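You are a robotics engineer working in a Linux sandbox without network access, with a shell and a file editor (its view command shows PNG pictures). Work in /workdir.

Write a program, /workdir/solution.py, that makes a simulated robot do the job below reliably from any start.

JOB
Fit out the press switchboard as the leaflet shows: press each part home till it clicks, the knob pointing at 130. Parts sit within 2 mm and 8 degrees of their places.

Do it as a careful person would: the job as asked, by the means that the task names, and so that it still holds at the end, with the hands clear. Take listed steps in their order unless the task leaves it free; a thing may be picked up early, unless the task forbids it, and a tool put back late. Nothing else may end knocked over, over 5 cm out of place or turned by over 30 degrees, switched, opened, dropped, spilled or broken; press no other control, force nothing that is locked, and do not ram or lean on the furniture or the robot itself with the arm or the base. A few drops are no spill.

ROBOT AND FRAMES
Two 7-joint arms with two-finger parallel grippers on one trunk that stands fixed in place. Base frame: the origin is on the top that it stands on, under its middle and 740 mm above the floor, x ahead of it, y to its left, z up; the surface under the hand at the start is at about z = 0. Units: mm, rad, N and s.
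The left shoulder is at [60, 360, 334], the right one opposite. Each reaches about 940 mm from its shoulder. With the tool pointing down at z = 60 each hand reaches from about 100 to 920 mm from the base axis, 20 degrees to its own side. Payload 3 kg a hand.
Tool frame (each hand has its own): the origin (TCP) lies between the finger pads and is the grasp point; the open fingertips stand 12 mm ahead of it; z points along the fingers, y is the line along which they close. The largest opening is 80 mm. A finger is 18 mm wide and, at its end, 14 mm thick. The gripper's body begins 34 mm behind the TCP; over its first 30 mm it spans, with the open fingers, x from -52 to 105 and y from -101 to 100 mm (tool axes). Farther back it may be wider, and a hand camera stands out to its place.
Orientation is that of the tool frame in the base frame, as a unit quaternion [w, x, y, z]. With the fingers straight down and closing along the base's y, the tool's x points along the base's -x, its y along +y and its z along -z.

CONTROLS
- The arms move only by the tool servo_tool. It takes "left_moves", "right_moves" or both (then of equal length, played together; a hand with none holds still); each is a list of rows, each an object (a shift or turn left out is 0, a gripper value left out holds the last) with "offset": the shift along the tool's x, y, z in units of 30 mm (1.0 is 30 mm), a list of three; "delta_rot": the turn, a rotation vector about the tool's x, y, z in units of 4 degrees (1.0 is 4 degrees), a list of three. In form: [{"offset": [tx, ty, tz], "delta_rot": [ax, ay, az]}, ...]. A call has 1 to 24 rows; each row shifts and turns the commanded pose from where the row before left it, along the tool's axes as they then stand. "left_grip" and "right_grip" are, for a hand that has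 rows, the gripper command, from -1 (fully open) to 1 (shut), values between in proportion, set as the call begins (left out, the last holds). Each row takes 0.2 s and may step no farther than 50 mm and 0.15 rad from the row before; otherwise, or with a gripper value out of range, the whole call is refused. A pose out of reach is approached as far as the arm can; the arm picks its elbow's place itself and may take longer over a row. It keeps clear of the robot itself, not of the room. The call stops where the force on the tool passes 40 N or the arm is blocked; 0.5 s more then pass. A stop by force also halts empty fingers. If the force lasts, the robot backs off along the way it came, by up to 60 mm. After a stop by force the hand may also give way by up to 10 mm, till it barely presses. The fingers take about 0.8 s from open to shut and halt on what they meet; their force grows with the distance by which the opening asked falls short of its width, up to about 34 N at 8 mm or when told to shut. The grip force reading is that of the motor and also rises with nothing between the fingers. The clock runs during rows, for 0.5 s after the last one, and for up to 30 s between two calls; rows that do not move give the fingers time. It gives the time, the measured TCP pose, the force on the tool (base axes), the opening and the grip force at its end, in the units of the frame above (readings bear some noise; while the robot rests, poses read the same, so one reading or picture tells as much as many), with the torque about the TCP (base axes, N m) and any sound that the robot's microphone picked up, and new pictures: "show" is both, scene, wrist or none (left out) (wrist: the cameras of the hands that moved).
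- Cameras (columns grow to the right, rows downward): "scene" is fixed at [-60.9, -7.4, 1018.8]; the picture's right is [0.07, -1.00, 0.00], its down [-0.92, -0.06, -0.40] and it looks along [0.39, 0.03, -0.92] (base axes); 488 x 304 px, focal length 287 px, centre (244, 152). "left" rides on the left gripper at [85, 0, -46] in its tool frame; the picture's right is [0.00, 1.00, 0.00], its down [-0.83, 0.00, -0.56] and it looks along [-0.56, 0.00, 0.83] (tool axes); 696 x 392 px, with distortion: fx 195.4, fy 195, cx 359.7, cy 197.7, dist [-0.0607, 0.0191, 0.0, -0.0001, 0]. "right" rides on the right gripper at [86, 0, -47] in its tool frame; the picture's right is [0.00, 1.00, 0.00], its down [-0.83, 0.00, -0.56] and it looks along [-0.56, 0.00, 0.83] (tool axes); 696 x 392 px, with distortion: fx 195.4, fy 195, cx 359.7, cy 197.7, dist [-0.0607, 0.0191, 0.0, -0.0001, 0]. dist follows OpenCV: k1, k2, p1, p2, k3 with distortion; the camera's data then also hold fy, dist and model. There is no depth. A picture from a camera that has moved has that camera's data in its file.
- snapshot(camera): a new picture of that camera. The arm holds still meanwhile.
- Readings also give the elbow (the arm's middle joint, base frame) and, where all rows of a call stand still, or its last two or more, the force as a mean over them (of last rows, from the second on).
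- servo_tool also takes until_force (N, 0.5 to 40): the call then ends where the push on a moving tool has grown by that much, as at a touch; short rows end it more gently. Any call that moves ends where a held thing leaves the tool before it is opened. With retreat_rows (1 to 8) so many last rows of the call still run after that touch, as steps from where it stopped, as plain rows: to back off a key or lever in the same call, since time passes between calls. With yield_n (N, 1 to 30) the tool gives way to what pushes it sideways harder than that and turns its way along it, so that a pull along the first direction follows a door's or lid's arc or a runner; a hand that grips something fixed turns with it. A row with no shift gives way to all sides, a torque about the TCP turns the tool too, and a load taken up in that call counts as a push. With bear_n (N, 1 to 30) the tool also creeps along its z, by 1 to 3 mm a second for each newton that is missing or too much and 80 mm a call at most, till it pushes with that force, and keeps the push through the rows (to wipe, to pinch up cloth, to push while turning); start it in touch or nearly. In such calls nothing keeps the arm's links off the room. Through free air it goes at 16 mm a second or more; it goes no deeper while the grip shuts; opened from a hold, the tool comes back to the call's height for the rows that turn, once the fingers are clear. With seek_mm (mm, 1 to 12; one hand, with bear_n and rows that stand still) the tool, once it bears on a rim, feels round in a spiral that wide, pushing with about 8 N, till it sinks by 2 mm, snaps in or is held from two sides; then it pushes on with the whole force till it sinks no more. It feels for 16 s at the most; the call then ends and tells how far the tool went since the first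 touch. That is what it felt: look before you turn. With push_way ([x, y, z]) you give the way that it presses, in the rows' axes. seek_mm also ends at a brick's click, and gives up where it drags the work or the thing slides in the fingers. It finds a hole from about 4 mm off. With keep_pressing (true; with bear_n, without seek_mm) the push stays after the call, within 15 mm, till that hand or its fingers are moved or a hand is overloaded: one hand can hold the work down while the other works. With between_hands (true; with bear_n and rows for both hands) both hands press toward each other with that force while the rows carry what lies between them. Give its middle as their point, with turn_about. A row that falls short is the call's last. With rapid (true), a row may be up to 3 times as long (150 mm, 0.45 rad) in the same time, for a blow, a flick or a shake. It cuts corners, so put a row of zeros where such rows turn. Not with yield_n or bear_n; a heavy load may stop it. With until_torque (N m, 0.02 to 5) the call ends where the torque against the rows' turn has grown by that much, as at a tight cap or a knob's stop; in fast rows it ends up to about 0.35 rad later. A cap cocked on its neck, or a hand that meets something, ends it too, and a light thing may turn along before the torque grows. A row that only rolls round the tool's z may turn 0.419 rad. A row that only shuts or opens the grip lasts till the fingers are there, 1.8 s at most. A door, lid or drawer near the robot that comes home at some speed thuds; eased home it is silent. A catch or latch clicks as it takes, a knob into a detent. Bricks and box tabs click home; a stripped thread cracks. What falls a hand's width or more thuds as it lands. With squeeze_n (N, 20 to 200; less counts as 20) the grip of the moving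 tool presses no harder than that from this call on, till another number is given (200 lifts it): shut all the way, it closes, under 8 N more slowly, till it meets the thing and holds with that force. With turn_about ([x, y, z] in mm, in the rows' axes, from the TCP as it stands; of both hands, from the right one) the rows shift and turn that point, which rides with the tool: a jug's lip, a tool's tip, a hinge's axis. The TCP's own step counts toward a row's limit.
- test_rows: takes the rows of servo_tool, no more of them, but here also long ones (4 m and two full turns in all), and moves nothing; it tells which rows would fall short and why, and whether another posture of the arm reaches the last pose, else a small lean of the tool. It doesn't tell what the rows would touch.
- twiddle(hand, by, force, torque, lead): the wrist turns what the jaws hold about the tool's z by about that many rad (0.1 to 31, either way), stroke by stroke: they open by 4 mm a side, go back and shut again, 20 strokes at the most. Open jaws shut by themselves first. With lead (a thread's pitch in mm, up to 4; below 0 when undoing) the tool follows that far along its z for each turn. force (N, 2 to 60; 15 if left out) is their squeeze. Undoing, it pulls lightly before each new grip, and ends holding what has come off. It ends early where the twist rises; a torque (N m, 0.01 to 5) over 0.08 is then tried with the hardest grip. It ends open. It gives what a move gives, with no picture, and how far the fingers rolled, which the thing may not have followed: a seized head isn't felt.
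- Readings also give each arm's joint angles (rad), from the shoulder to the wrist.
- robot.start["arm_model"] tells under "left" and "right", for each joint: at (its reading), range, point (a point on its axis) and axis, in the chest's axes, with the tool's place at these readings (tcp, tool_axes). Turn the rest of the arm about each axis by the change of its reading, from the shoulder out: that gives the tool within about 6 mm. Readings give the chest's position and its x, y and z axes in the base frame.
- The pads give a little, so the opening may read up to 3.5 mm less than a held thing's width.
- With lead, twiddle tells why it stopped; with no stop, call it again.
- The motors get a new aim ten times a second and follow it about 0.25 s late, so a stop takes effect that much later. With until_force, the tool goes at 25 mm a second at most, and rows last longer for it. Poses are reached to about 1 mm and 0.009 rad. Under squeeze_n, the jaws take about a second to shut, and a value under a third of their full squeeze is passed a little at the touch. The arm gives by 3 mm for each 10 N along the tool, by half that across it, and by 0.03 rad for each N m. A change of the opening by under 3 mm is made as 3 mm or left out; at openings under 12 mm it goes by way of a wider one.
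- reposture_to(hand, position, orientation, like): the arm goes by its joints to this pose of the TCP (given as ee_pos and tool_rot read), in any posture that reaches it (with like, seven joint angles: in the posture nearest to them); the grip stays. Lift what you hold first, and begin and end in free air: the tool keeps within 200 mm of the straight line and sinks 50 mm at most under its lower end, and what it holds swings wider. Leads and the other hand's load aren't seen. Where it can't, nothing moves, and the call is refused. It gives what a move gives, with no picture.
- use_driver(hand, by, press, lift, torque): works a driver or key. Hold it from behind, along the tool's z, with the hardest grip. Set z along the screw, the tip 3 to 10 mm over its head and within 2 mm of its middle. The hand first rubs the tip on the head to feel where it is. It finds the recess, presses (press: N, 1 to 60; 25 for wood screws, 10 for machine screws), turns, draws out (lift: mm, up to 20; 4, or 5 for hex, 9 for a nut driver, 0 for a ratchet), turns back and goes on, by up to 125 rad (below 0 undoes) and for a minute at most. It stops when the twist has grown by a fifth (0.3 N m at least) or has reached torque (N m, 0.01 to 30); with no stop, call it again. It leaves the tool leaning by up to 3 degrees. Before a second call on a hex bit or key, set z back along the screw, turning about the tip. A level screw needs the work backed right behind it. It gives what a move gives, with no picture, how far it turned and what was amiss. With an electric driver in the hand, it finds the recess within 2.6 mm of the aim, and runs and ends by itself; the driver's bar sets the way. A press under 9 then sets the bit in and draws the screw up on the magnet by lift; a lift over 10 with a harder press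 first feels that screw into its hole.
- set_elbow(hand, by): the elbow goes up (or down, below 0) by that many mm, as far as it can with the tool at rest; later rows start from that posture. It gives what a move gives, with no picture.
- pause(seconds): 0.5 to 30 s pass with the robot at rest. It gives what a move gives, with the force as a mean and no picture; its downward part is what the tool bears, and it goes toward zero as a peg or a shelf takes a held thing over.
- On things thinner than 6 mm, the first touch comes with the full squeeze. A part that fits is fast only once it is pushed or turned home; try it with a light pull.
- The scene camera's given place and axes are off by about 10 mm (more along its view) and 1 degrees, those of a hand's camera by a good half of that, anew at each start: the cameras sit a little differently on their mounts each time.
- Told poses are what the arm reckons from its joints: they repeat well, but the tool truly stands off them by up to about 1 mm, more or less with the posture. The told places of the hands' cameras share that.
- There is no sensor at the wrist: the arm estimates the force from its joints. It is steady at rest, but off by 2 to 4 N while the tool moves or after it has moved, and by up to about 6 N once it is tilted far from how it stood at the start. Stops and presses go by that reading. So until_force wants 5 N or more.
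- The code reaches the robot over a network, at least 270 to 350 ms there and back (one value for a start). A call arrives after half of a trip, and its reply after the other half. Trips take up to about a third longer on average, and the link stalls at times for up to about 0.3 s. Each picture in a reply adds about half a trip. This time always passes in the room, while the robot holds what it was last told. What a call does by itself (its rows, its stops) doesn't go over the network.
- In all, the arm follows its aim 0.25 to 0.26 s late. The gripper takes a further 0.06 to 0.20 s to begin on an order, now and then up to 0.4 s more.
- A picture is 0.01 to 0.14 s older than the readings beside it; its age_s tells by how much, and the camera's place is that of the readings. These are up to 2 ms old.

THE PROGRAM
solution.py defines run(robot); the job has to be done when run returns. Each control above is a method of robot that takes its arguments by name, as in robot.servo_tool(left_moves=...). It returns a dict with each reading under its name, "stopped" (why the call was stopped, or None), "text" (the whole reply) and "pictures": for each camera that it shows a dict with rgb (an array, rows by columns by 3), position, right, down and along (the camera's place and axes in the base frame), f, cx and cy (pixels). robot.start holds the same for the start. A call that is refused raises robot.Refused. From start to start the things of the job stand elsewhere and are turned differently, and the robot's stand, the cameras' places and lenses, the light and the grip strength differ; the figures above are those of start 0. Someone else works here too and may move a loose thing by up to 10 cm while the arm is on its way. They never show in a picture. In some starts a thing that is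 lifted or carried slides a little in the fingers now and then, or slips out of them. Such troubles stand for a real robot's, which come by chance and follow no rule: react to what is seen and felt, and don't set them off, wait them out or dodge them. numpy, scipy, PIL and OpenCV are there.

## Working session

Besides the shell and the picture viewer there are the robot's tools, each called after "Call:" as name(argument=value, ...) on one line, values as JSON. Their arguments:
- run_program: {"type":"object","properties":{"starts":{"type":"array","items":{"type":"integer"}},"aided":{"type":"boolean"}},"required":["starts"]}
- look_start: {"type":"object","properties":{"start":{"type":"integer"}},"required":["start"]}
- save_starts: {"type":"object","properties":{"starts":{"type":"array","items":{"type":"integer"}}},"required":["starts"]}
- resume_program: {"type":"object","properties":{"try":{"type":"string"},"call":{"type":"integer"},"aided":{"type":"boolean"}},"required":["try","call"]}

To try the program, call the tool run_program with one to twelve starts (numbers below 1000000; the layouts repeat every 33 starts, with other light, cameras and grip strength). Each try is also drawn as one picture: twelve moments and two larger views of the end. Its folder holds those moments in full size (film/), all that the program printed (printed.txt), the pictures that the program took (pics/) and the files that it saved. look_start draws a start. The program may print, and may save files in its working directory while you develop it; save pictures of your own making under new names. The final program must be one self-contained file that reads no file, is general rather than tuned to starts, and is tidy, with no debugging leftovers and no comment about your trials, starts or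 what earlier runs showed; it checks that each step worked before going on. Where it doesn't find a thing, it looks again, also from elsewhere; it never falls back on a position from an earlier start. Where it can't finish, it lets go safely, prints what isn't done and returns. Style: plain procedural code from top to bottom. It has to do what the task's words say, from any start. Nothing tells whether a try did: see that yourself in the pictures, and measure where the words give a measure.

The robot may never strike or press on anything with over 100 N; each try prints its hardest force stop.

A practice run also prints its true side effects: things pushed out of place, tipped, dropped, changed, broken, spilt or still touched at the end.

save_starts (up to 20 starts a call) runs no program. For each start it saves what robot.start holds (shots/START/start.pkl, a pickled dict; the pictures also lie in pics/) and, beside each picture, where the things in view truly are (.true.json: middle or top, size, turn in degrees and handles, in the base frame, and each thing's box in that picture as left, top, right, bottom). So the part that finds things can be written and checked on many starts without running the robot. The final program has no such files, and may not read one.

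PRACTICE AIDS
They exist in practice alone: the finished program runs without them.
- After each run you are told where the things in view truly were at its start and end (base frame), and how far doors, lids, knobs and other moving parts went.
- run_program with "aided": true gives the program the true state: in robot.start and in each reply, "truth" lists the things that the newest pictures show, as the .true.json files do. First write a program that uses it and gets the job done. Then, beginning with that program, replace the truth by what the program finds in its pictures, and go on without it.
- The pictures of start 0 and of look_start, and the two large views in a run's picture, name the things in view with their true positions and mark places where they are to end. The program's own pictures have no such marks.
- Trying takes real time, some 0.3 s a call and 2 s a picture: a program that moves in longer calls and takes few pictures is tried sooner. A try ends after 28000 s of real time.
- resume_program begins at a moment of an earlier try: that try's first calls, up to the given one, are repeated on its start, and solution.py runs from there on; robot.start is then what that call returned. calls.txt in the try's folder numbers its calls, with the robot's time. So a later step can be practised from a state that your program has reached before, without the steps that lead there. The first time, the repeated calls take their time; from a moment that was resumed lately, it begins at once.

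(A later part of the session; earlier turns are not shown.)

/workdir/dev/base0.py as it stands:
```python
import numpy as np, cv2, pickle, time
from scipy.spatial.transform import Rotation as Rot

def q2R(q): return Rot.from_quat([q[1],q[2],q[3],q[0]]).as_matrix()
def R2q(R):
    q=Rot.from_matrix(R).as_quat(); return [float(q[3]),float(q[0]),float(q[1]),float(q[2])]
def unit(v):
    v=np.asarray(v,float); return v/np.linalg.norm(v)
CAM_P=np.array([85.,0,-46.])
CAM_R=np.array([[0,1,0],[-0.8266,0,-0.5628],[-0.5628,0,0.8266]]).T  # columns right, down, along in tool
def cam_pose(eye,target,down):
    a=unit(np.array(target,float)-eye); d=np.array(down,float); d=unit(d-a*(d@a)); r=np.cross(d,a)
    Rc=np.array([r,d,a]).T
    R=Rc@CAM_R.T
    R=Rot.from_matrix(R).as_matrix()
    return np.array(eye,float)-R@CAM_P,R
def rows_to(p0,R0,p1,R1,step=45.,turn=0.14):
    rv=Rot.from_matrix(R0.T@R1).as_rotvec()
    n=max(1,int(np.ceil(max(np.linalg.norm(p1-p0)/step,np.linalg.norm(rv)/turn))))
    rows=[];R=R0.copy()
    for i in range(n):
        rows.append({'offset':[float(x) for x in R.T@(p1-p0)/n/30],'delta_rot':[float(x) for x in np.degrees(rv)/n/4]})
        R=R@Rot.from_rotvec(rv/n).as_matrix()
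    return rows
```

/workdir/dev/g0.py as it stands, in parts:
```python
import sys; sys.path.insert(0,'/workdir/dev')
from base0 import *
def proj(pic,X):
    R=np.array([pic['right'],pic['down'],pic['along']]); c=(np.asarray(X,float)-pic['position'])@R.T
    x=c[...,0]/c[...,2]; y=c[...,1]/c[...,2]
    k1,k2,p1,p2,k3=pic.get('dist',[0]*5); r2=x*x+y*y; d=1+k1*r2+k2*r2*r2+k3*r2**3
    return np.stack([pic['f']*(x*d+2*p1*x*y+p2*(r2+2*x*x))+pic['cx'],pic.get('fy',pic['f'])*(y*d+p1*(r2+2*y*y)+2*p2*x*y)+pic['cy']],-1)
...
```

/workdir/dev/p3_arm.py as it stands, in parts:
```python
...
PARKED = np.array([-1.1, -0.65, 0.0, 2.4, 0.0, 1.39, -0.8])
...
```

Call:
run_program(starts=[2,9,16,17,19,22,29,32], aided=true)

```text
start 2: the program ran to its end; ended at 189 s after 100 calls; force stops 0; side effects: none; picture: runs/010_start2/film.png
truly, at the start (base frame, mm): fuse carrier middle [303.0, -136.0, 24.0], turned 142.0 degrees; fuse carrier middle [207.0, -272.0, 14.0], turned 175.0 degrees; heater relay middle [362.0, -289.0, 27.0], turned -61.0 degrees; press timer middle [445.0, -108.0, 34.0], turned 73.0 degrees; red pilot lamp middle [161.0, -787.0, 11.0], turned 22.0 degrees; green pilot lamp middle [272.0, -739.0, 23.0], turned -75.0 degrees; heat knob middle [284.0, -844.0, 22.0], turned 106.0 degrees; terminal cover middle [399.0, -748.0, 23.0], turned 94.0 degrees; blue work shorts middle [626.0, -130.0, 33.0], its own corners (two of the hem, then the upper outer ends) [[574.0, -122.0, 1.0], [579.0, -239.0, 1.0], [687.0, -253.0, 3.0], [714.0, -104.0, 3.0]], the middle of its top edge [643.0, -208.0, 1.0], 18% lying open; press switchboard middle [365.0, -470.0, 41.0], turned -90.0 degrees; electrical parts board middle [365.0, -470.0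, 13.0], turned -90.0 degrees; switchboard leaflet middle [627.0, -644.0, 133.0], turned -92.0 degrees
truly, at the end (base frame, mm): fuse carrier middle [303.0, -136.0, 24.0], turned 142.0 degrees; fuse carrier middle [207.0, -272.0, 14.0], turned 175.0 degrees; heater relay middle [362.0, -289.0, 27.0], turned -61.0 degrees; press timer middle [445.0, -108.0, 34.0], turned 73.0 degrees; red pilot lamp middle [161.0, -787.0, 11.0], turned 22.0 degrees; green pilot lamp middle [272.0, -739.0, 23.0], turned -75.0 degrees; heat knob middle [284.0, -844.0, 22.0], turned 106.0 degrees; terminal cover middle [399.0, -748.0, 23.0], turned 94.0 degrees; press switchboard middle [365.0, -470.0, 41.0], turned -90.0 degrees; electrical parts board middle [365.0, -470.0, 13.0], turned -90.0 degrees; switchboard leaflet middle [627.0, -644.0, 133.0], turned -92.0 degrees; blue work shorts middle [626.0, -130.0, 33.0], its own corners (two of the hem, then the upper outer ends) [[574.0, -122.0, 1.0], [579.0, -239.0, 1.0], [687.0, -253.0, 3.0], [714.0, -104.0, 3.0]], the middle of its top edge [643.0, -208.0, 1.0], 18% lying open
[0|0] no path left [ 0.7   0.49  0.02  1.47 -0.01  1.18  0.72] [-1.1  -0.65  0.    2.4   0.    1.39 -0.8 ]
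[0|0] no path left [ 0.7   0.49  0.02  1.47 -0.01  1.18  0.72] [-1.1  -0.65  0.    2.4   0.    1.39 -0.8 ]
[0|0] refused right [-0.24 -0.58 -0.    2.62 -0.    1.11 -0.24] [ 0.38 -0.51  0.38  2.44 -0.19  1.55 -0.51] it found no way there; nothing moved
[0|0] no path left [ 0.7   0.49  0.02  1.47 -0.01  1.18  0.72] [-1.1  -0.65  0.    2.4   0.    1.39 -0.8 ]
[38|1] swing differs right [ 0.84  0.01  0.15  2.46 -0.12  0.79 -1.6 ] [0.492, 0.005, 0.499, 2.461, -0.126, 0.798, -1.604] None
[42|1] fuse carrier [ 303. -136.   24.] right 8 [135. 315.  45.]
[42|1] swing differs right [ 0.7   0.    0.39  2.67 -0.51  0.84  0.09] [1.004, 0.0, 0.087, 2.669, -0.501, 0.843, 0.086] None
[62|1] fuse carrier [ 207. -272.   14.] right 6 [135.   0. 270.]
[85|2] heater relay [ 362. -289.   27.] right 8 [135. 225.  45.]
[107|2] press timer [ 445. -108.   34.] right 7 [180.  45. 270.]
[107|3] no path right [-0.93  0.45  1.5   2.6   2.36 -0.1   1.61] [-1.79  0.33  0.07  2.47  1.13  0.88  1.37]
[128|3] red pilot lamp [ 161. -787.   11.] right 8 [ 45. 315. 180.]
[143|4] green pilot lamp [ 272. -739.   23.] right 8 [ 90.   0. 180.]
[155|4] heat knob [ 284. -844.   22.] right 8 [180.  90. 270.]
[167|4] terminal cover [ 399. -748.   23.] right 8 [270. 180.   0.]
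[181|4] refused left [0.79 0.83 0.36 1.54 0.77 0.29 0.83] [ 1.23  0.95  0.02  1.15 -0.17  0.63  2.  ] it found no way there; nothing moved
[181|4] no view left calib [ 255. -470.  220.]
[188|4] no view left calib [ 365. -590.  230.]

start 9: the program ran to its end; ended at 177 s after 97 calls; force stops 0; side effects: none; picture: runs/010_start9/film.png
truly, at the start (base frame, mm): fuse carrier middle [206.0, 117.0, 19.0], turned -128.0 degrees; fuse carrier middle [212.0, 249.0, 12.0], turned 180.0 degrees; heater relay middle [351.0, 454.0, 27.0], turned 108.0 degrees; press timer middle [425.0, 290.0, 49.0], turned -90.0 degrees; red pilot lamp middle [145.0, -199.0, 11.0], turned 143.0 degrees; green pilot lamp middle [309.0, -222.0, 23.0], turned -167.0 degrees; heat knob middle [253.0, -312.0, 16.0], turned 44.0 degrees; terminal cover middle [387.0, -157.0, 23.0], turned 27.0 degrees; switchboard leaflet middle [626.0, -122.0, 133.0], turned -90.0 degrees; blue work shorts middle [626.0, 419.0, 33.0], its own corners (two of the hem, then the upper outer ends) [[574.0, 428.0, 1.0], [579.0, 311.0, 1.0], [687.0, 297.0, 3.0], [714.0, 446.0, 3.0]], the middle of its top edge [642.0, 341.0, 1.0], 18% lying open; press switchboard middle [365.0, 80.0, 41.0], turned -90.0 degrees; electrical parts board middle [365.0, 80.0, 13.0], turned -90.0 degrees
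truly, at the end (base frame, mm): fuse carrier middle [206.0, 117.0, 19.0], turned -128.0 degrees; fuse carrier middle [212.0, 249.0, 12.0], turned 180.0 degrees; heater relay middle [351.0, 454.0, 27.0], turned 108.0 degrees; red pilot lamp middle [145.0, -199.0, 11.0], turned 143.0 degrees; green pilot lamp middle [309.0, -222.0, 23.0], turned -167.0 degrees; heat knob middle [253.0, -312.0, 16.0], turned 44.0 degrees; terminal cover middle [387.0, -157.0, 23.0], turned 27.0 degrees; press switchboard middle [365.0, 80.0, 41.0], turned -90.0 degrees; electrical parts board middle [365.0, 80.0, 13.0], turned -90.0 degrees
[35|1] green pilot lamp [ 309. -222.   23.] right 8 [ 45. 315. 135.]
[50|1] heat knob [ 253. -312.   16.] right 8 [315.  45. 225.]
[64|2] terminal cover [ 387. -157.   23.] right 8 [270.   0. 180.]
[103|2] fuse carrier [206. 117.  19.] left 8 [225. 315.  90.]
[124|3] fuse carrier [212. 249.  12.] left 6 [  0.  90. 180.]
[145|3] heater relay [351. 454.  27.] left 8 [135. 225.  45.]
[159|3] press timer [425. 290.  49.] left 8 [  0.  90. 180.]
[176|4] red pilot lamp [ 145. -199.   11.] left 6 [ 90.   0. 180.]

start 16: the program ran to its end; ended at 159 s after 98 calls; force stops 0; side effects: none; picture: runs/010_start16/film.png
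truly, at the start (base frame, mm): fuse carrier middle [231.0, -159.0, 24.0], turned 112.0 degrees; fuse carrier middle [412.0, -75.0, 24.0], turned -160.0 degrees; heater relay middle [209.0, -254.0, 23.0], turned -180.0 degrees; press timer middle [469.0, -240.0, 34.0], turned -33.0 degrees; red pilot lamp middle [240.0, -671.0, 23.0], turned -134.0 degrees; green pilot lamp middle [313.0, -736.0, 23.0], turned -65.0 degrees; heat knob middle [204.0, -788.0, 15.0], turned 90.0 degrees; terminal cover middle [466.0, -662.0, 23.0], turned -19.0 degrees; blue work shorts middle [626.0, -80.0, 33.0], its own corners (two of the hem, then the upper outer ends) [[574.0, -72.0, 1.0], [579.0, -189.0, 1.0], [687.0, -203.0, 3.0], [714.0, -54.0, 3.0]], the middle of its top edge [642.0, -158.0, 1.0], 18% lying open; press switchboard middle [365.0, -420.0, 41.0], turned -90.0 degrees; electrical parts board middle [365.0, -420.0, 13.0], turned -90.0 degrees
truly, at the end (base frame, mm): fuse carrier middle [231.0, -159.0, 24.0], turned 112.0 degrees; fuse carrier middle [412.0, -75.0, 24.0], turned -160.0 degrees; heater relay middle [209.0, -254.0, 23.0], turned -180.0 degrees; press timer middle [469.0, -240.0, 34.0], turned -33.0 degrees; red pilot lamp middle [240.0, -671.0, 23.0], turned -134.0 degrees; green pilot lamp middle [313.0, -736.0, 23.0], turned -65.0 degrees; heat knob middle [204.0, -788.0, 15.0], turned 90.0 degrees; terminal cover middle [461.0, -740.0, 23.0], turned -35.0 degrees; press switchboard middle [365.0, -420.0, 41.0], turned -90.0 degrees; electrical parts board middle [365.0, -420.0, 13.0], turned -90.0 degrees; blue work shorts middle [626.0, -80.0, 33.0], its own corners (two of the hem, then the upper outer ends) [[574.0, -72.0, 1.0], [579.0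, -189.0, 1.0], [687.0, -203.0, 3.0], [714.0, -54.0, 3.0]], the middle of its top edge [642.0, -158.0, 1.0], 18% lying open; green tray middle [380.0, 242.0, 20.0], turned -90.0 degrees
[0|0] no path left [ 0.68  0.42  0.11  1.54 -0.05  1.18  0.8 ] [-1.1  -0.65  0.    2.4   0.    1.39 -0.8 ]
[0|0] no path left [ 0.68  0.42  0.11  1.54 -0.05  1.18  0.8 ] [-1.1  -0.65  0.    2.4   0.    1.39 -0.8 ]
[2|0] refused right [-0.05 -0.81  0.21  2.7  -0.09  1.53 -0.41] [ 0.38 -0.51  0.38  2.44 -0.19  1.55 -0.51] it found no way there; nothing moved
[2|1] no path left [ 0.68  0.42  0.11  1.54 -0.05  1.18  0.8 ] [-1.1  -0.65  0.    2.4   0.    1.39 -0.8 ]
[44|1] fuse carrier [412. -75.  24.] right 8 [180.   0. 270.]
[58|2] refused right [-0.12 -0.22  0.51  2.91  0.62  0.93 -1.45] [ 1.93 -0.65 -1.12  2.99 -1.12  1.22  1.76] it found no way there; nothing moved
[58|2] no path right [-0.12 -0.22  0.51  2.91  0.62  0.93 -1.45] [-0.12  0.68  1.42  2.95 -1.26  1.55  0.98]
[58|2] heater relay [ 209. -254.   23.] right 7 [ 45. 315.]
[74|2] press timer [ 469. -240.   34.] right 8 [225.  90.   0.]
[76|2] swing differs right [-0.37  0.03 -0.62  2.71 -0.15  0.58 -2.16] [-0.806, 0.019, -0.188, 2.704, -0.171, 0.588, -2.138] None
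[79|2] swing differs right [-0.28 -0.02 -0.38  2.74 -0.65  0.86 -2.08] [-0.625, -0.017, -0.03, 2.74, -0.641, 0.864, -2.087] None
[88|2] red pilot lamp [ 240. -671.   23.] right 8 [270.   0. 180.]
[101|3] green pilot lamp [ 313. -736.   23.] right 8 [180. 270.  90.]
[114|3] heat knob [ 204. -788.   15.] right 8 [ 90.   0. 180.]
[128|3] terminal cover [ 466. -662.   23.] right 7 [225. 135. 315.]
[139|3] refused left [0.51 0.44 0.44 1.84 0.37 1.05 0.9 ] [ 1.2   0.83  0.04  1.27 -0.39  0.84 -0.43] it found no way there; nothing moved
[142|3] refused left [0.73 0.76 0.37 1.58 0.55 0.4  0.51] [ 1.3   0.77 -0.09  1.48 -0.05  0.48  1.92] it found no way there; nothing moved
[142|3] refused left [0.73 0.76 0.37 1.58 0.55 0.4  0.51] [ 1.23  1.02 -0.01  0.9  -0.06  1.07  1.45] it found no way there; nothing moved
[142|3] refused left [0.73 0.76 0.37 1.58 0.55 0.4  0.51] [ 1.18  0.96  0.21  0.96 -0.66  1.13  1.76] it found no way there; nothing moved
[142|3] no view left calib [ 255. -420.  220.]
[150|3] no view left calib [ 365. -540.  230.]
[159|4] fuse carrier [ 231. -159.   24.] left 8 [315. 225.  45.]

start 17: the program ran to its end; ended at 161 s after 92 calls; force stops 0; side effects: none; picture: runs/010_start17/film.png
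truly, at the start (base frame, mm): fuse carrier middle [253.0, 285.0, 24.0], turned -101.0 degrees; fuse carrier middle [353.0, 226.0, 24.0], turned -2.0 degrees; heater relay middle [528.0, 144.0, 21.0], turned 0.0 degrees; press timer middle [349.0, 348.0, 34.0], turned 97.0 degrees; red pilot lamp middle [196.0, -247.0, 11.0], turned 171.0 degrees; green pilot lamp middle [310.0, -325.0, 23.0], turned -78.0 degrees; heat knob middle [262.0, -420.0, 10.0], turned 17.0 degrees; terminal cover middle [439.0, -247.0, 23.0], turned -63.0 degrees; switchboard leaflet middle [610.0, -220.0, 133.0], turned -90.0 degrees; blue work shorts middle [626.0, 320.0, 33.0], its own corners (two of the hem, then the upper outer ends) [[573.0, 328.0, 1.0], [578.0, 211.0, 1.0], [687.0, 197.0, 3.0], [714.0, 346.0, 3.0]], the middle of its top edge [642.0, 242.0, 1.0], 18% lying open; press switchboard middle [365.0, -20.0, 41.0], turned -90.0 degrees; electrical parts board middle [365.0, -20.0, 13.0], turned -90.0 degrees
truly, at the end (base frame, mm): heater relay middle [528.0, 144.0, 21.0], turned 0.0 degrees; red pilot lamp middle [196.0, -247.0, 11.0], turned 171.0 degrees; green pilot lamp middle [310.0, -325.0, 23.0], turned -78.0 degrees; heat knob middle [262.0, -420.0, 10.0], turned 17.0 degrees; terminal cover middle [439.0, -247.0, 23.0], turned -63.0 degrees; press switchboard middle [365.0, -20.0, 41.0], turned -90.0 degrees; electrical parts board middle [365.0, -20.0, 13.0], turned -90.0 degrees; switchboard leaflet middle [610.0, -220.0, 133.0], turned -90.0 degrees
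[38|1] green pilot lamp [ 310. -325.   23.] right 8 [315.  45. 135.]
[51|1] heat knob [ 262. -420.   10.] right 8 [ 45. 315. 225.]
[66|2] terminal cover [ 439. -247.   23.] right 8 [225.   0. 135.]
[102|2] fuse carrier [253. 285.  24.] left 8 [225.  45. 315.]
[118|3] fuse carrier [353. 226.  24.] left 8 [225.   0. 135.]
[122|3] heater relay [528. 144.  21.] left 1 [180.]
[141|3] press timer [349. 348.  34.] left 8 [ 45. 135. 315.]
[160|3] red pilot lamp [ 196. -247.   11.] left 7 [135.  45. 315.]

start 19: the program ran to its end; ended at 187 s after 100 calls; force stops 0; side effects: none; picture: runs/010_start19/film.png
truly, at the start (base frame, mm): fuse carrier middle [203.0, 261.0, 19.0], turned 167.0 degrees; fuse carrier middle [438.0, 415.0, 24.0], turned 73.0 degrees; heater relay middle [401.0, 482.0, 21.0], turned 90.0 degrees; press timer middle [312.0, 441.0, 34.0], turned 80.0 degrees; red pilot lamp middle [275.0, -312.0, 14.0], turned 38.0 degrees; green pilot lamp middle [230.0, -152.0, 23.0], turned -98.0 degrees; heat knob middle [237.0, -289.0, 22.0], turned -64.0 degrees; terminal cover middle [377.0, -124.0, 23.0], turned 6.0 degrees; switchboard leaflet middle [617.0, -145.0, 133.0], turned -89.0 degrees; blue work shorts middle [626.0, 420.0, 33.0], its own corners (two of the hem, then the upper outer ends) [[573.0, 428.0, 1.0], [578.0, 311.0, 1.0], [687.0, 297.0, 3.0], [714.0, 446.0, 3.0]], the middle of its top edge [642.0, 342.0, 1.0], 18% lying open; press switchboard middle [365.0, 80.0, 41.0], turned -90.0 degrees; electrical parts board middle [365.0, 80.0, 13.0], turned -90.0 degrees
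truly, at the end (base frame, mm): fuse carrier middle [438.0, 415.0, 24.0], turned 73.0 degrees; heater relay middle [401.0, 482.0, 21.0], turned 90.0 degrees; press timer middle [312.0, 441.0, 34.0], turned 80.0 degrees; red pilot lamp middle [275.0, -312.0, 14.0], turned 38.0 degrees; green pilot lamp middle [230.0, -152.0, 23.0], turned -98.0 degrees; heat knob middle [237.0, -289.0, 22.0], turned -64.0 degrees; terminal cover middle [377.0, -124.0, 23.0], turned 6.0 degrees; press switchboard middle [365.0, 80.0, 41.0], turned -90.0 degrees; electrical parts board middle [365.0, 80.0, 13.0], turned -90.0 degrees; switchboard leaflet middle [617.0, -145.0, 133.0], turned -89.0 degrees
[37|1] red pilot lamp [ 275. -312.   14.] right 8 [315.  45. 225.]
[56|1] heat knob [ 237. -289.   22.] right 8 [  0.  90. 270.]
[72|2] terminal cover [ 377. -124.   23.] right 8 [270.   0. 180.]
[116|2] fuse carrier [203. 261.  19.] left 7 [225.  45. 315.]
[140|3] fuse carrier [438. 415.  24.] left 4 [180. 270.  90.]
[155|3] heater relay [401. 482.  21.] left 5 [180.  90. 270.]
[173|3] press timer [312. 441.  34.] left 8 [ 90. 270.   0.]
[186|4] green pilot lamp [ 230. -152.   23.] left 8 [  0. 270.  90.]

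start 22: the program ran to its end; ended at 179 s after 103 calls; force stops 0; side effects: none; picture: runs/010_start22/film.png
truly, at the start (base frame, mm): fuse carrier middle [459.0, 28.0, 12.0], turned 81.0 degrees; fuse carrier middle [272.0, -33.0, 24.0], turned -48.0 degrees; heater relay middle [450.0, -115.0, 27.0], turned -140.0 degrees; press timer middle [224.0, -347.0, 34.0], turned 177.0 degrees; red pilot lamp middle [204.0, -558.0, 16.0], turned 175.0 degrees; green pilot lamp middle [198.0, -620.0, 11.0], turned 158.0 degrees; heat knob middle [205.0, -715.0, 16.0], turned 84.0 degrees; terminal cover middle [430.0, -645.0, 23.0], turned -126.0 degrees; blue work shorts middle [626.0, -30.0, 33.0], its own corners (two of the hem, then the upper outer ends) [[574.0, -22.0, 1.0], [579.0, -139.0, 1.0], [687.0, -153.0, 3.0], [714.0, -4.0, 3.0]], the middle of its top edge [642.0, -108.0, 1.0], 18% lying open; press switchboard middle [365.0, -370.0, 41.0], turned -90.0 degrees; green tray middle [380.0, 292.0, 20.0], turned -90.0 degrees; electrical parts board middle [365.0, -370.0, 13.0], turned -90.0 degrees
truly, at the end (base frame, mm): fuse carrier middle [459.0, 28.0, 12.0], turned 81.0 degrees; fuse carrier middle [272.0, -33.0, 24.0], turned -48.0 degrees; heater relay middle [450.0, -115.0, 27.0], turned -140.0 degrees; press timer middle [224.0, -347.0, 34.0], turned 177.0 degrees; red pilot lamp middle [204.0, -558.0, 16.0], turned 175.0 degrees; green pilot lamp middle [198.0, -620.0, 11.0], turned 158.0 degrees; heat knob middle [205.0, -715.0, 16.0], turned 84.0 degrees; terminal cover middle [430.0, -645.0, 23.0], turned -126.0 degrees; blue work shorts middle [626.0, -30.0, 33.0], its own corners (two of the hem, then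 the upper outer ends) [[574.0, -22.0, 1.0], [579.0, -139.0, 1.0], [687.0, -153.0, 3.0], [714.0, -4.0, 3.0]], the middle of its top edge [642.0, -108.0, 1.0], 18% lying open; green tray middle [380.0, 292.0, 20.0], turned -90.0 degrees; press switchboard middle [365.0, -370.0, 41.0], turned -90.0 degrees; electrical parts board middle [365.0, -370.0, 13.0], turned -90.0 degrees
[45|1] fuse carrier [272. -33.  24.] right 8 [180.   0. 270.]
[62|1] heater relay [ 450. -115.   27.] right 7 [ 90. 315. 225.]
[66|2] refused right [ 0.01 -0.15  1.15  2.62 -0.7   0.95  0.76] [-0.61  0.69  1.39  2.87 -1.1   1.58  0.98] it found no way there; nothing moved
[83|2] press timer [ 224. -347.   34.] right 6 [ 45. 315. 225.]
[102|2] red pilot lamp [ 204. -558.   16.] right 8 [ 45. 270. 180.]
[119|2] green pilot lamp [ 198. -620.   11.] right 8 [270.  45. 180.]
[133|3] heat knob [ 205. -715.   16.] right 8 [135. 225.  45.]
[148|3] terminal cover [ 430. -645.   23.] right 8 [ 90.   0. 180.]
[158|3] refused left [ 1.07  0.68  0.16  1.55 -0.53  0.75 -0.35] [ 1.19  0.79  0.02  1.32 -0.09  0.89  1.45] it found no way there; nothing moved
[166|3] no view left calib [ 365. -490.  230.]
[179|4] fuse carrier [459.  28.  12.] left 3 [225.  90.]

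start 29: the program ran to its end; ended at 174 s after 91 calls; force stops 0; side effects: none; picture: runs/010_start29/film.png
truly, at the start (base frame, mm): fuse carrier middle [478.0, 303.0, 24.0], turned -180.0 degrees; fuse carrier middle [211.0, 274.0, 14.0], turned 177.0 degrees; heater relay middle [211.0, 144.0, 23.0], turned 180.0 degrees; press timer middle [355.0, 444.0, 34.0], turned 90.0 degrees; red pilot lamp middle [255.0, -340.0, 11.0], turned 135.0 degrees; green pilot lamp middle [236.0, -134.0, 23.0], turned -41.0 degrees; heat knob middle [244.0, -197.0, 22.0], turned 30.0 degrees; terminal cover middle [458.0, -156.0, 23.0], turned 167.0 degrees; switchboard leaflet middle [627.0, -93.0, 133.0], turned -90.0 degrees; blue work shorts middle [626.0, 419.0, 33.0], its own corners (two of the hem, then the upper outer ends) [[574.0, 428.0, 1.0], [579.0, 311.0, 1.0], [687.0, 297.0, 3.0], [714.0, 446.0, 3.0]], the middle of its top edge [642.0, 341.0, 1.0], 18% lying open; press switchboard middle [365.0, 80.0, 41.0], turned -90.0 degrees; electrical parts board middle [365.0, 80.0, 13.0], turned -90.0 degrees
truly, at the end (base frame, mm): fuse carrier middle [478.0, 303.0, 24.0], turned -180.0 degrees; red pilot lamp middle [255.0, -340.0, 11.0], turned 135.0 degrees; green pilot lamp middle [236.0, -134.0, 23.0], turned -41.0 degrees; heat knob middle [244.0, -197.0, 22.0], turned 30.0 degrees; terminal cover middle [458.0, -156.0, 23.0], turned 167.0 degrees; press switchboard middle [365.0, 80.0, 41.0], turned -90.0 degrees; electrical parts board middle [365.0, 80.0, 13.0], turned -90.0 degrees; switchboard leaflet middle [627.0, -93.0, 133.0], turned -90.0 degrees
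[39|1] red pilot lamp [ 255. -340.   11.] right 8 [315.  45. 225.]
[58|1] terminal cover [ 458. -156.   23.] right 7 [225. 315. 135.]
[104|2] fuse carrier [478. 303.  24.] left 2 [135. 225.]
[122|2] refused left [-0.54 -0.36  1.05  2.63  1.03  0.37 -0.05] [-0.24  0.05  1.26  2.9   2.6  -0.37 -1.84] it found no way there; nothing moved
[122|2] fuse carrier [211. 274.  14.] left 6 [ 45. 315.]
[126|3] swing differs left [ 1.    0.    0.07  2.53 -0.31  1.04 -0.68] [0.616, 0.0, 0.459, 2.534, -0.307, 1.037, -0.684] None
[130|3] swing differs left [ 1.24  0.01 -0.03  2.76 -0.39  0.86 -1.53] [0.679, 0.01, 0.534, 2.758, -0.401, 0.862, -1.525] None
[136|3] heater relay [211. 144.  23.] left 8 [225. 315.  45.]
[151|3] press timer [355. 444.  34.] left 8 [135.  45. 315.]
[162|3] green pilot lamp [ 236. -134.   23.] left 8 [  0. 270.  90.]
[174|4] heat knob [ 244. -197.   22.] left 8 [ 90.   0. 180.]

start 32: the program ran to its end; ended at 176 s after 99 calls; force stops 0; side effects: none; picture: runs/010_start32/film.png
truly, at the start (base frame, mm): fuse carrier middle [337.0, -13.0, 14.0], turned 112.0 degrees; fuse carrier middle [234.0, -111.0, 24.0], turned -86.0 degrees; heater relay middle [322.0, -245.0, 27.0], turned 168.0 degrees; press timer middle [173.0, -171.0, 34.0], turned 171.0 degrees; red pilot lamp middle [180.0, -576.0, 23.0], turned 173.0 degrees; green pilot lamp middle [213.0, -711.0, 23.0], turned 116.0 degrees; heat knob middle [263.0, -783.0, 22.0], turned -104.0 degrees; terminal cover middle [300.0, -630.0, 23.0], turned -144.0 degrees; blue work shorts middle [576.0, -81.0, 33.0], its own corners (two of the hem, then the upper outer ends) [[524.0, -72.0, 1.0], [529.0, -189.0, 1.0], [637.0, -203.0, 3.0], [664.0, -54.0, 3.0]], the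 middle of its top edge [592.0, -159.0, 1.0], 18% lying open
truly, at the end (base frame, mm): fuse carrier middle [337.0, -13.0, 14.0], turned 112.0 degrees; fuse carrier middle [234.0, -111.0, 24.0], turned -86.0 degrees; heater relay middle [322.0, -245.0, 27.0], turned 168.0 degrees; press timer middle [173.0, -171.0, 34.0], turned 171.0 degrees; red pilot lamp middle [180.0, -576.0, 23.0], turned 173.0 degrees; green pilot lamp middle [213.0, -711.0, 23.0], turned 116.0 degrees; heat knob middle [263.0, -783.0, 22.0], turned -104.0 degrees; terminal cover middle [300.0, -630.0, 23.0], turned -144.0 degrees; press switchboard middle [315.0, -420.0, 41.0], turned -90.0 degrees; electrical parts board middle [315.0, -420.0, 13.0], turned -90.0 degrees; blue work shorts middle [576.0, -81.0, 33.0], its own corners (two of the hem, then the upper outer ends) [[524.0, -72.0, 1.0], [529.0, -189.0, 1.0], [637.0, -203.0, 3.0], [664.0, -54.0, 3.0]], the middle of its top edge [592.0, -159.0, 1.0], 18% lying open; green tray middle [330.0, 242.0, 20.0], turned -90.0 degrees
[43|1] fuse carrier [337. -13.  14.] right 5 [225. 135.]
[61|1] heater relay [ 322. -245.   27.] right 8 [135.  45. 315.]
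[84|2] red pilot lamp [ 180. -576.   23.] right 8 [270.   0. 180.]
[101|2] green pilot lamp [ 213. -711.   23.] right 8 [180. 270.  45.]
[116|2] heat knob [ 263. -783.   22.] right 8 [ 45. 315. 135.]
[129|3] terminal cover [ 300. -630.   23.] right 8 [ 90. 225. 315.]
[141|3] refused left [0.83 0.88 0.36 1.28 0.33 0.91 0.28] [ 0.91  1.05  0.69  1.03 -0.74  1.12  1.76] it found no way there; nothing moved
[141|3] no view left calib [ 205. -420.  220.]
[147|3] no view left calib [ 315. -540.  230.]
[160|3] fuse carrier [ 234. -111.   24.] left 8 [315.  45. 180.]
[175|4] press timer [ 173. -171.   34.] left 8 [  0. 270. 135.]
```

```bash
cd /workdir
cat > dev/data.py <<'E'
import sys, pickle, glob, numpy as np, cv2, os
RUNS = sorted(glob.glob('/workdir/runs/009_start*')+glob.glob('/workdir/runs/010_start*')+['/workdir/runs/007_start10'])
def load(run): return pickle.load(open(run+'/shots.pkl','rb'))
def sheet(f, ims, cols):
    H=max(i.shape[0] for i in ims);W=max(i.shape[1] for i in ims)
    ims=[cv2.copyMakeBorder(np.ascontiguousarray(i),0,H-i.shape[0],0,W-i.shape[1],0) for i in ims]
    while len(ims)%cols: ims.append(ims[0]*0)
    cv2.imwrite(f,np.vstack([np.hstack(ims[i:i+cols]) for i in range(0,len(ims),cols)])[:,:,::-1])
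def code(*names):
    ns={}
    for n in names: exec(compile(open('/workdir/dev/'+n+'.py').read(), '/workdir/dev/'+n+'.py','exec'), ns)
    return ns
E
cat > tmp/a.py <<'E'
import sys; sys.path.insert(0,'/workdir/dev')
from data import *
from g0 import proj
kinds=sys.argv[1].split(','); half=int(sys.argv[2]); sc=float(sys.argv[3]); cols=int(sys.argv[4]); per=int(sys.argv[5])
ims=[]
for run in RUNS:
    seen={}
    for s in load(run):
        if isinstance(s['tag'],tuple) and any(k in s['tag'][0] for k in kinds):
            seen[s['tag']]=seen.get(s['tag'],0)+1
            if seen[s['tag']]>per: continue
            u,v=proj(s['pic'],s['tag'][1])
            im=cv2.getRectSubPix(np.ascontiguousarray(s['pic']['rgb']),(2*half,2*half),(int(u)+.5,int(v)+.5))
            im=cv2.resize(im,None,fx=sc,fy=sc,interpolation=cv2.INTER_CUBIC)
            im=(255*(im/255.)**0.75).astype(np.uint8)
            cv2.putText(im,run.split('start')[1],(2,12),0,0.45,(255,255,0),1)
            ims.append(im)
sheet('/workdir/tmp/m.png',ims,cols); print(len(ims))
E
python3 tmp/a.py fuse 50 2 8 2
```

```text
46
```

View /workdir/tmp/m.png

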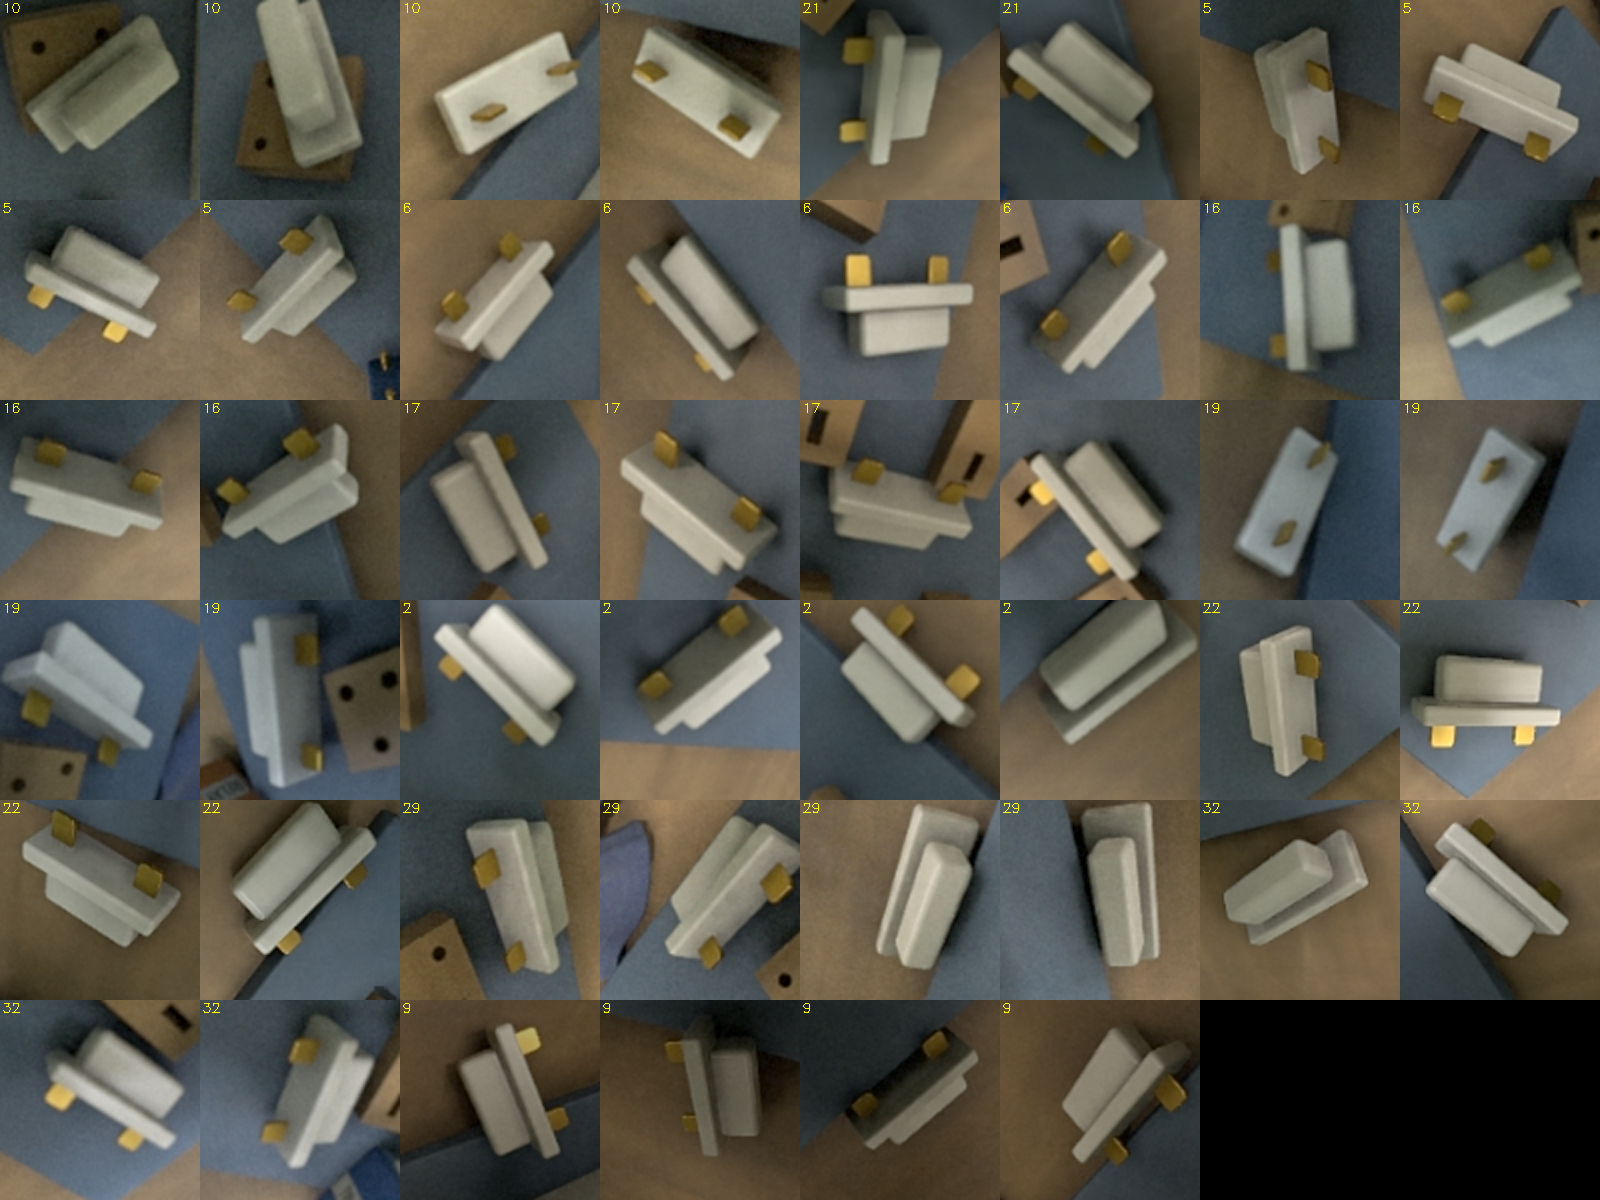

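```bash
cd /workdir && python3 tmp/a.py relay,timer 56 1.75 8 2; cp tmp/m.png tmp/m1.png; python3 tmp/a.py lamp,knob,cover 32 2 12 2
```

```text
47
96
```

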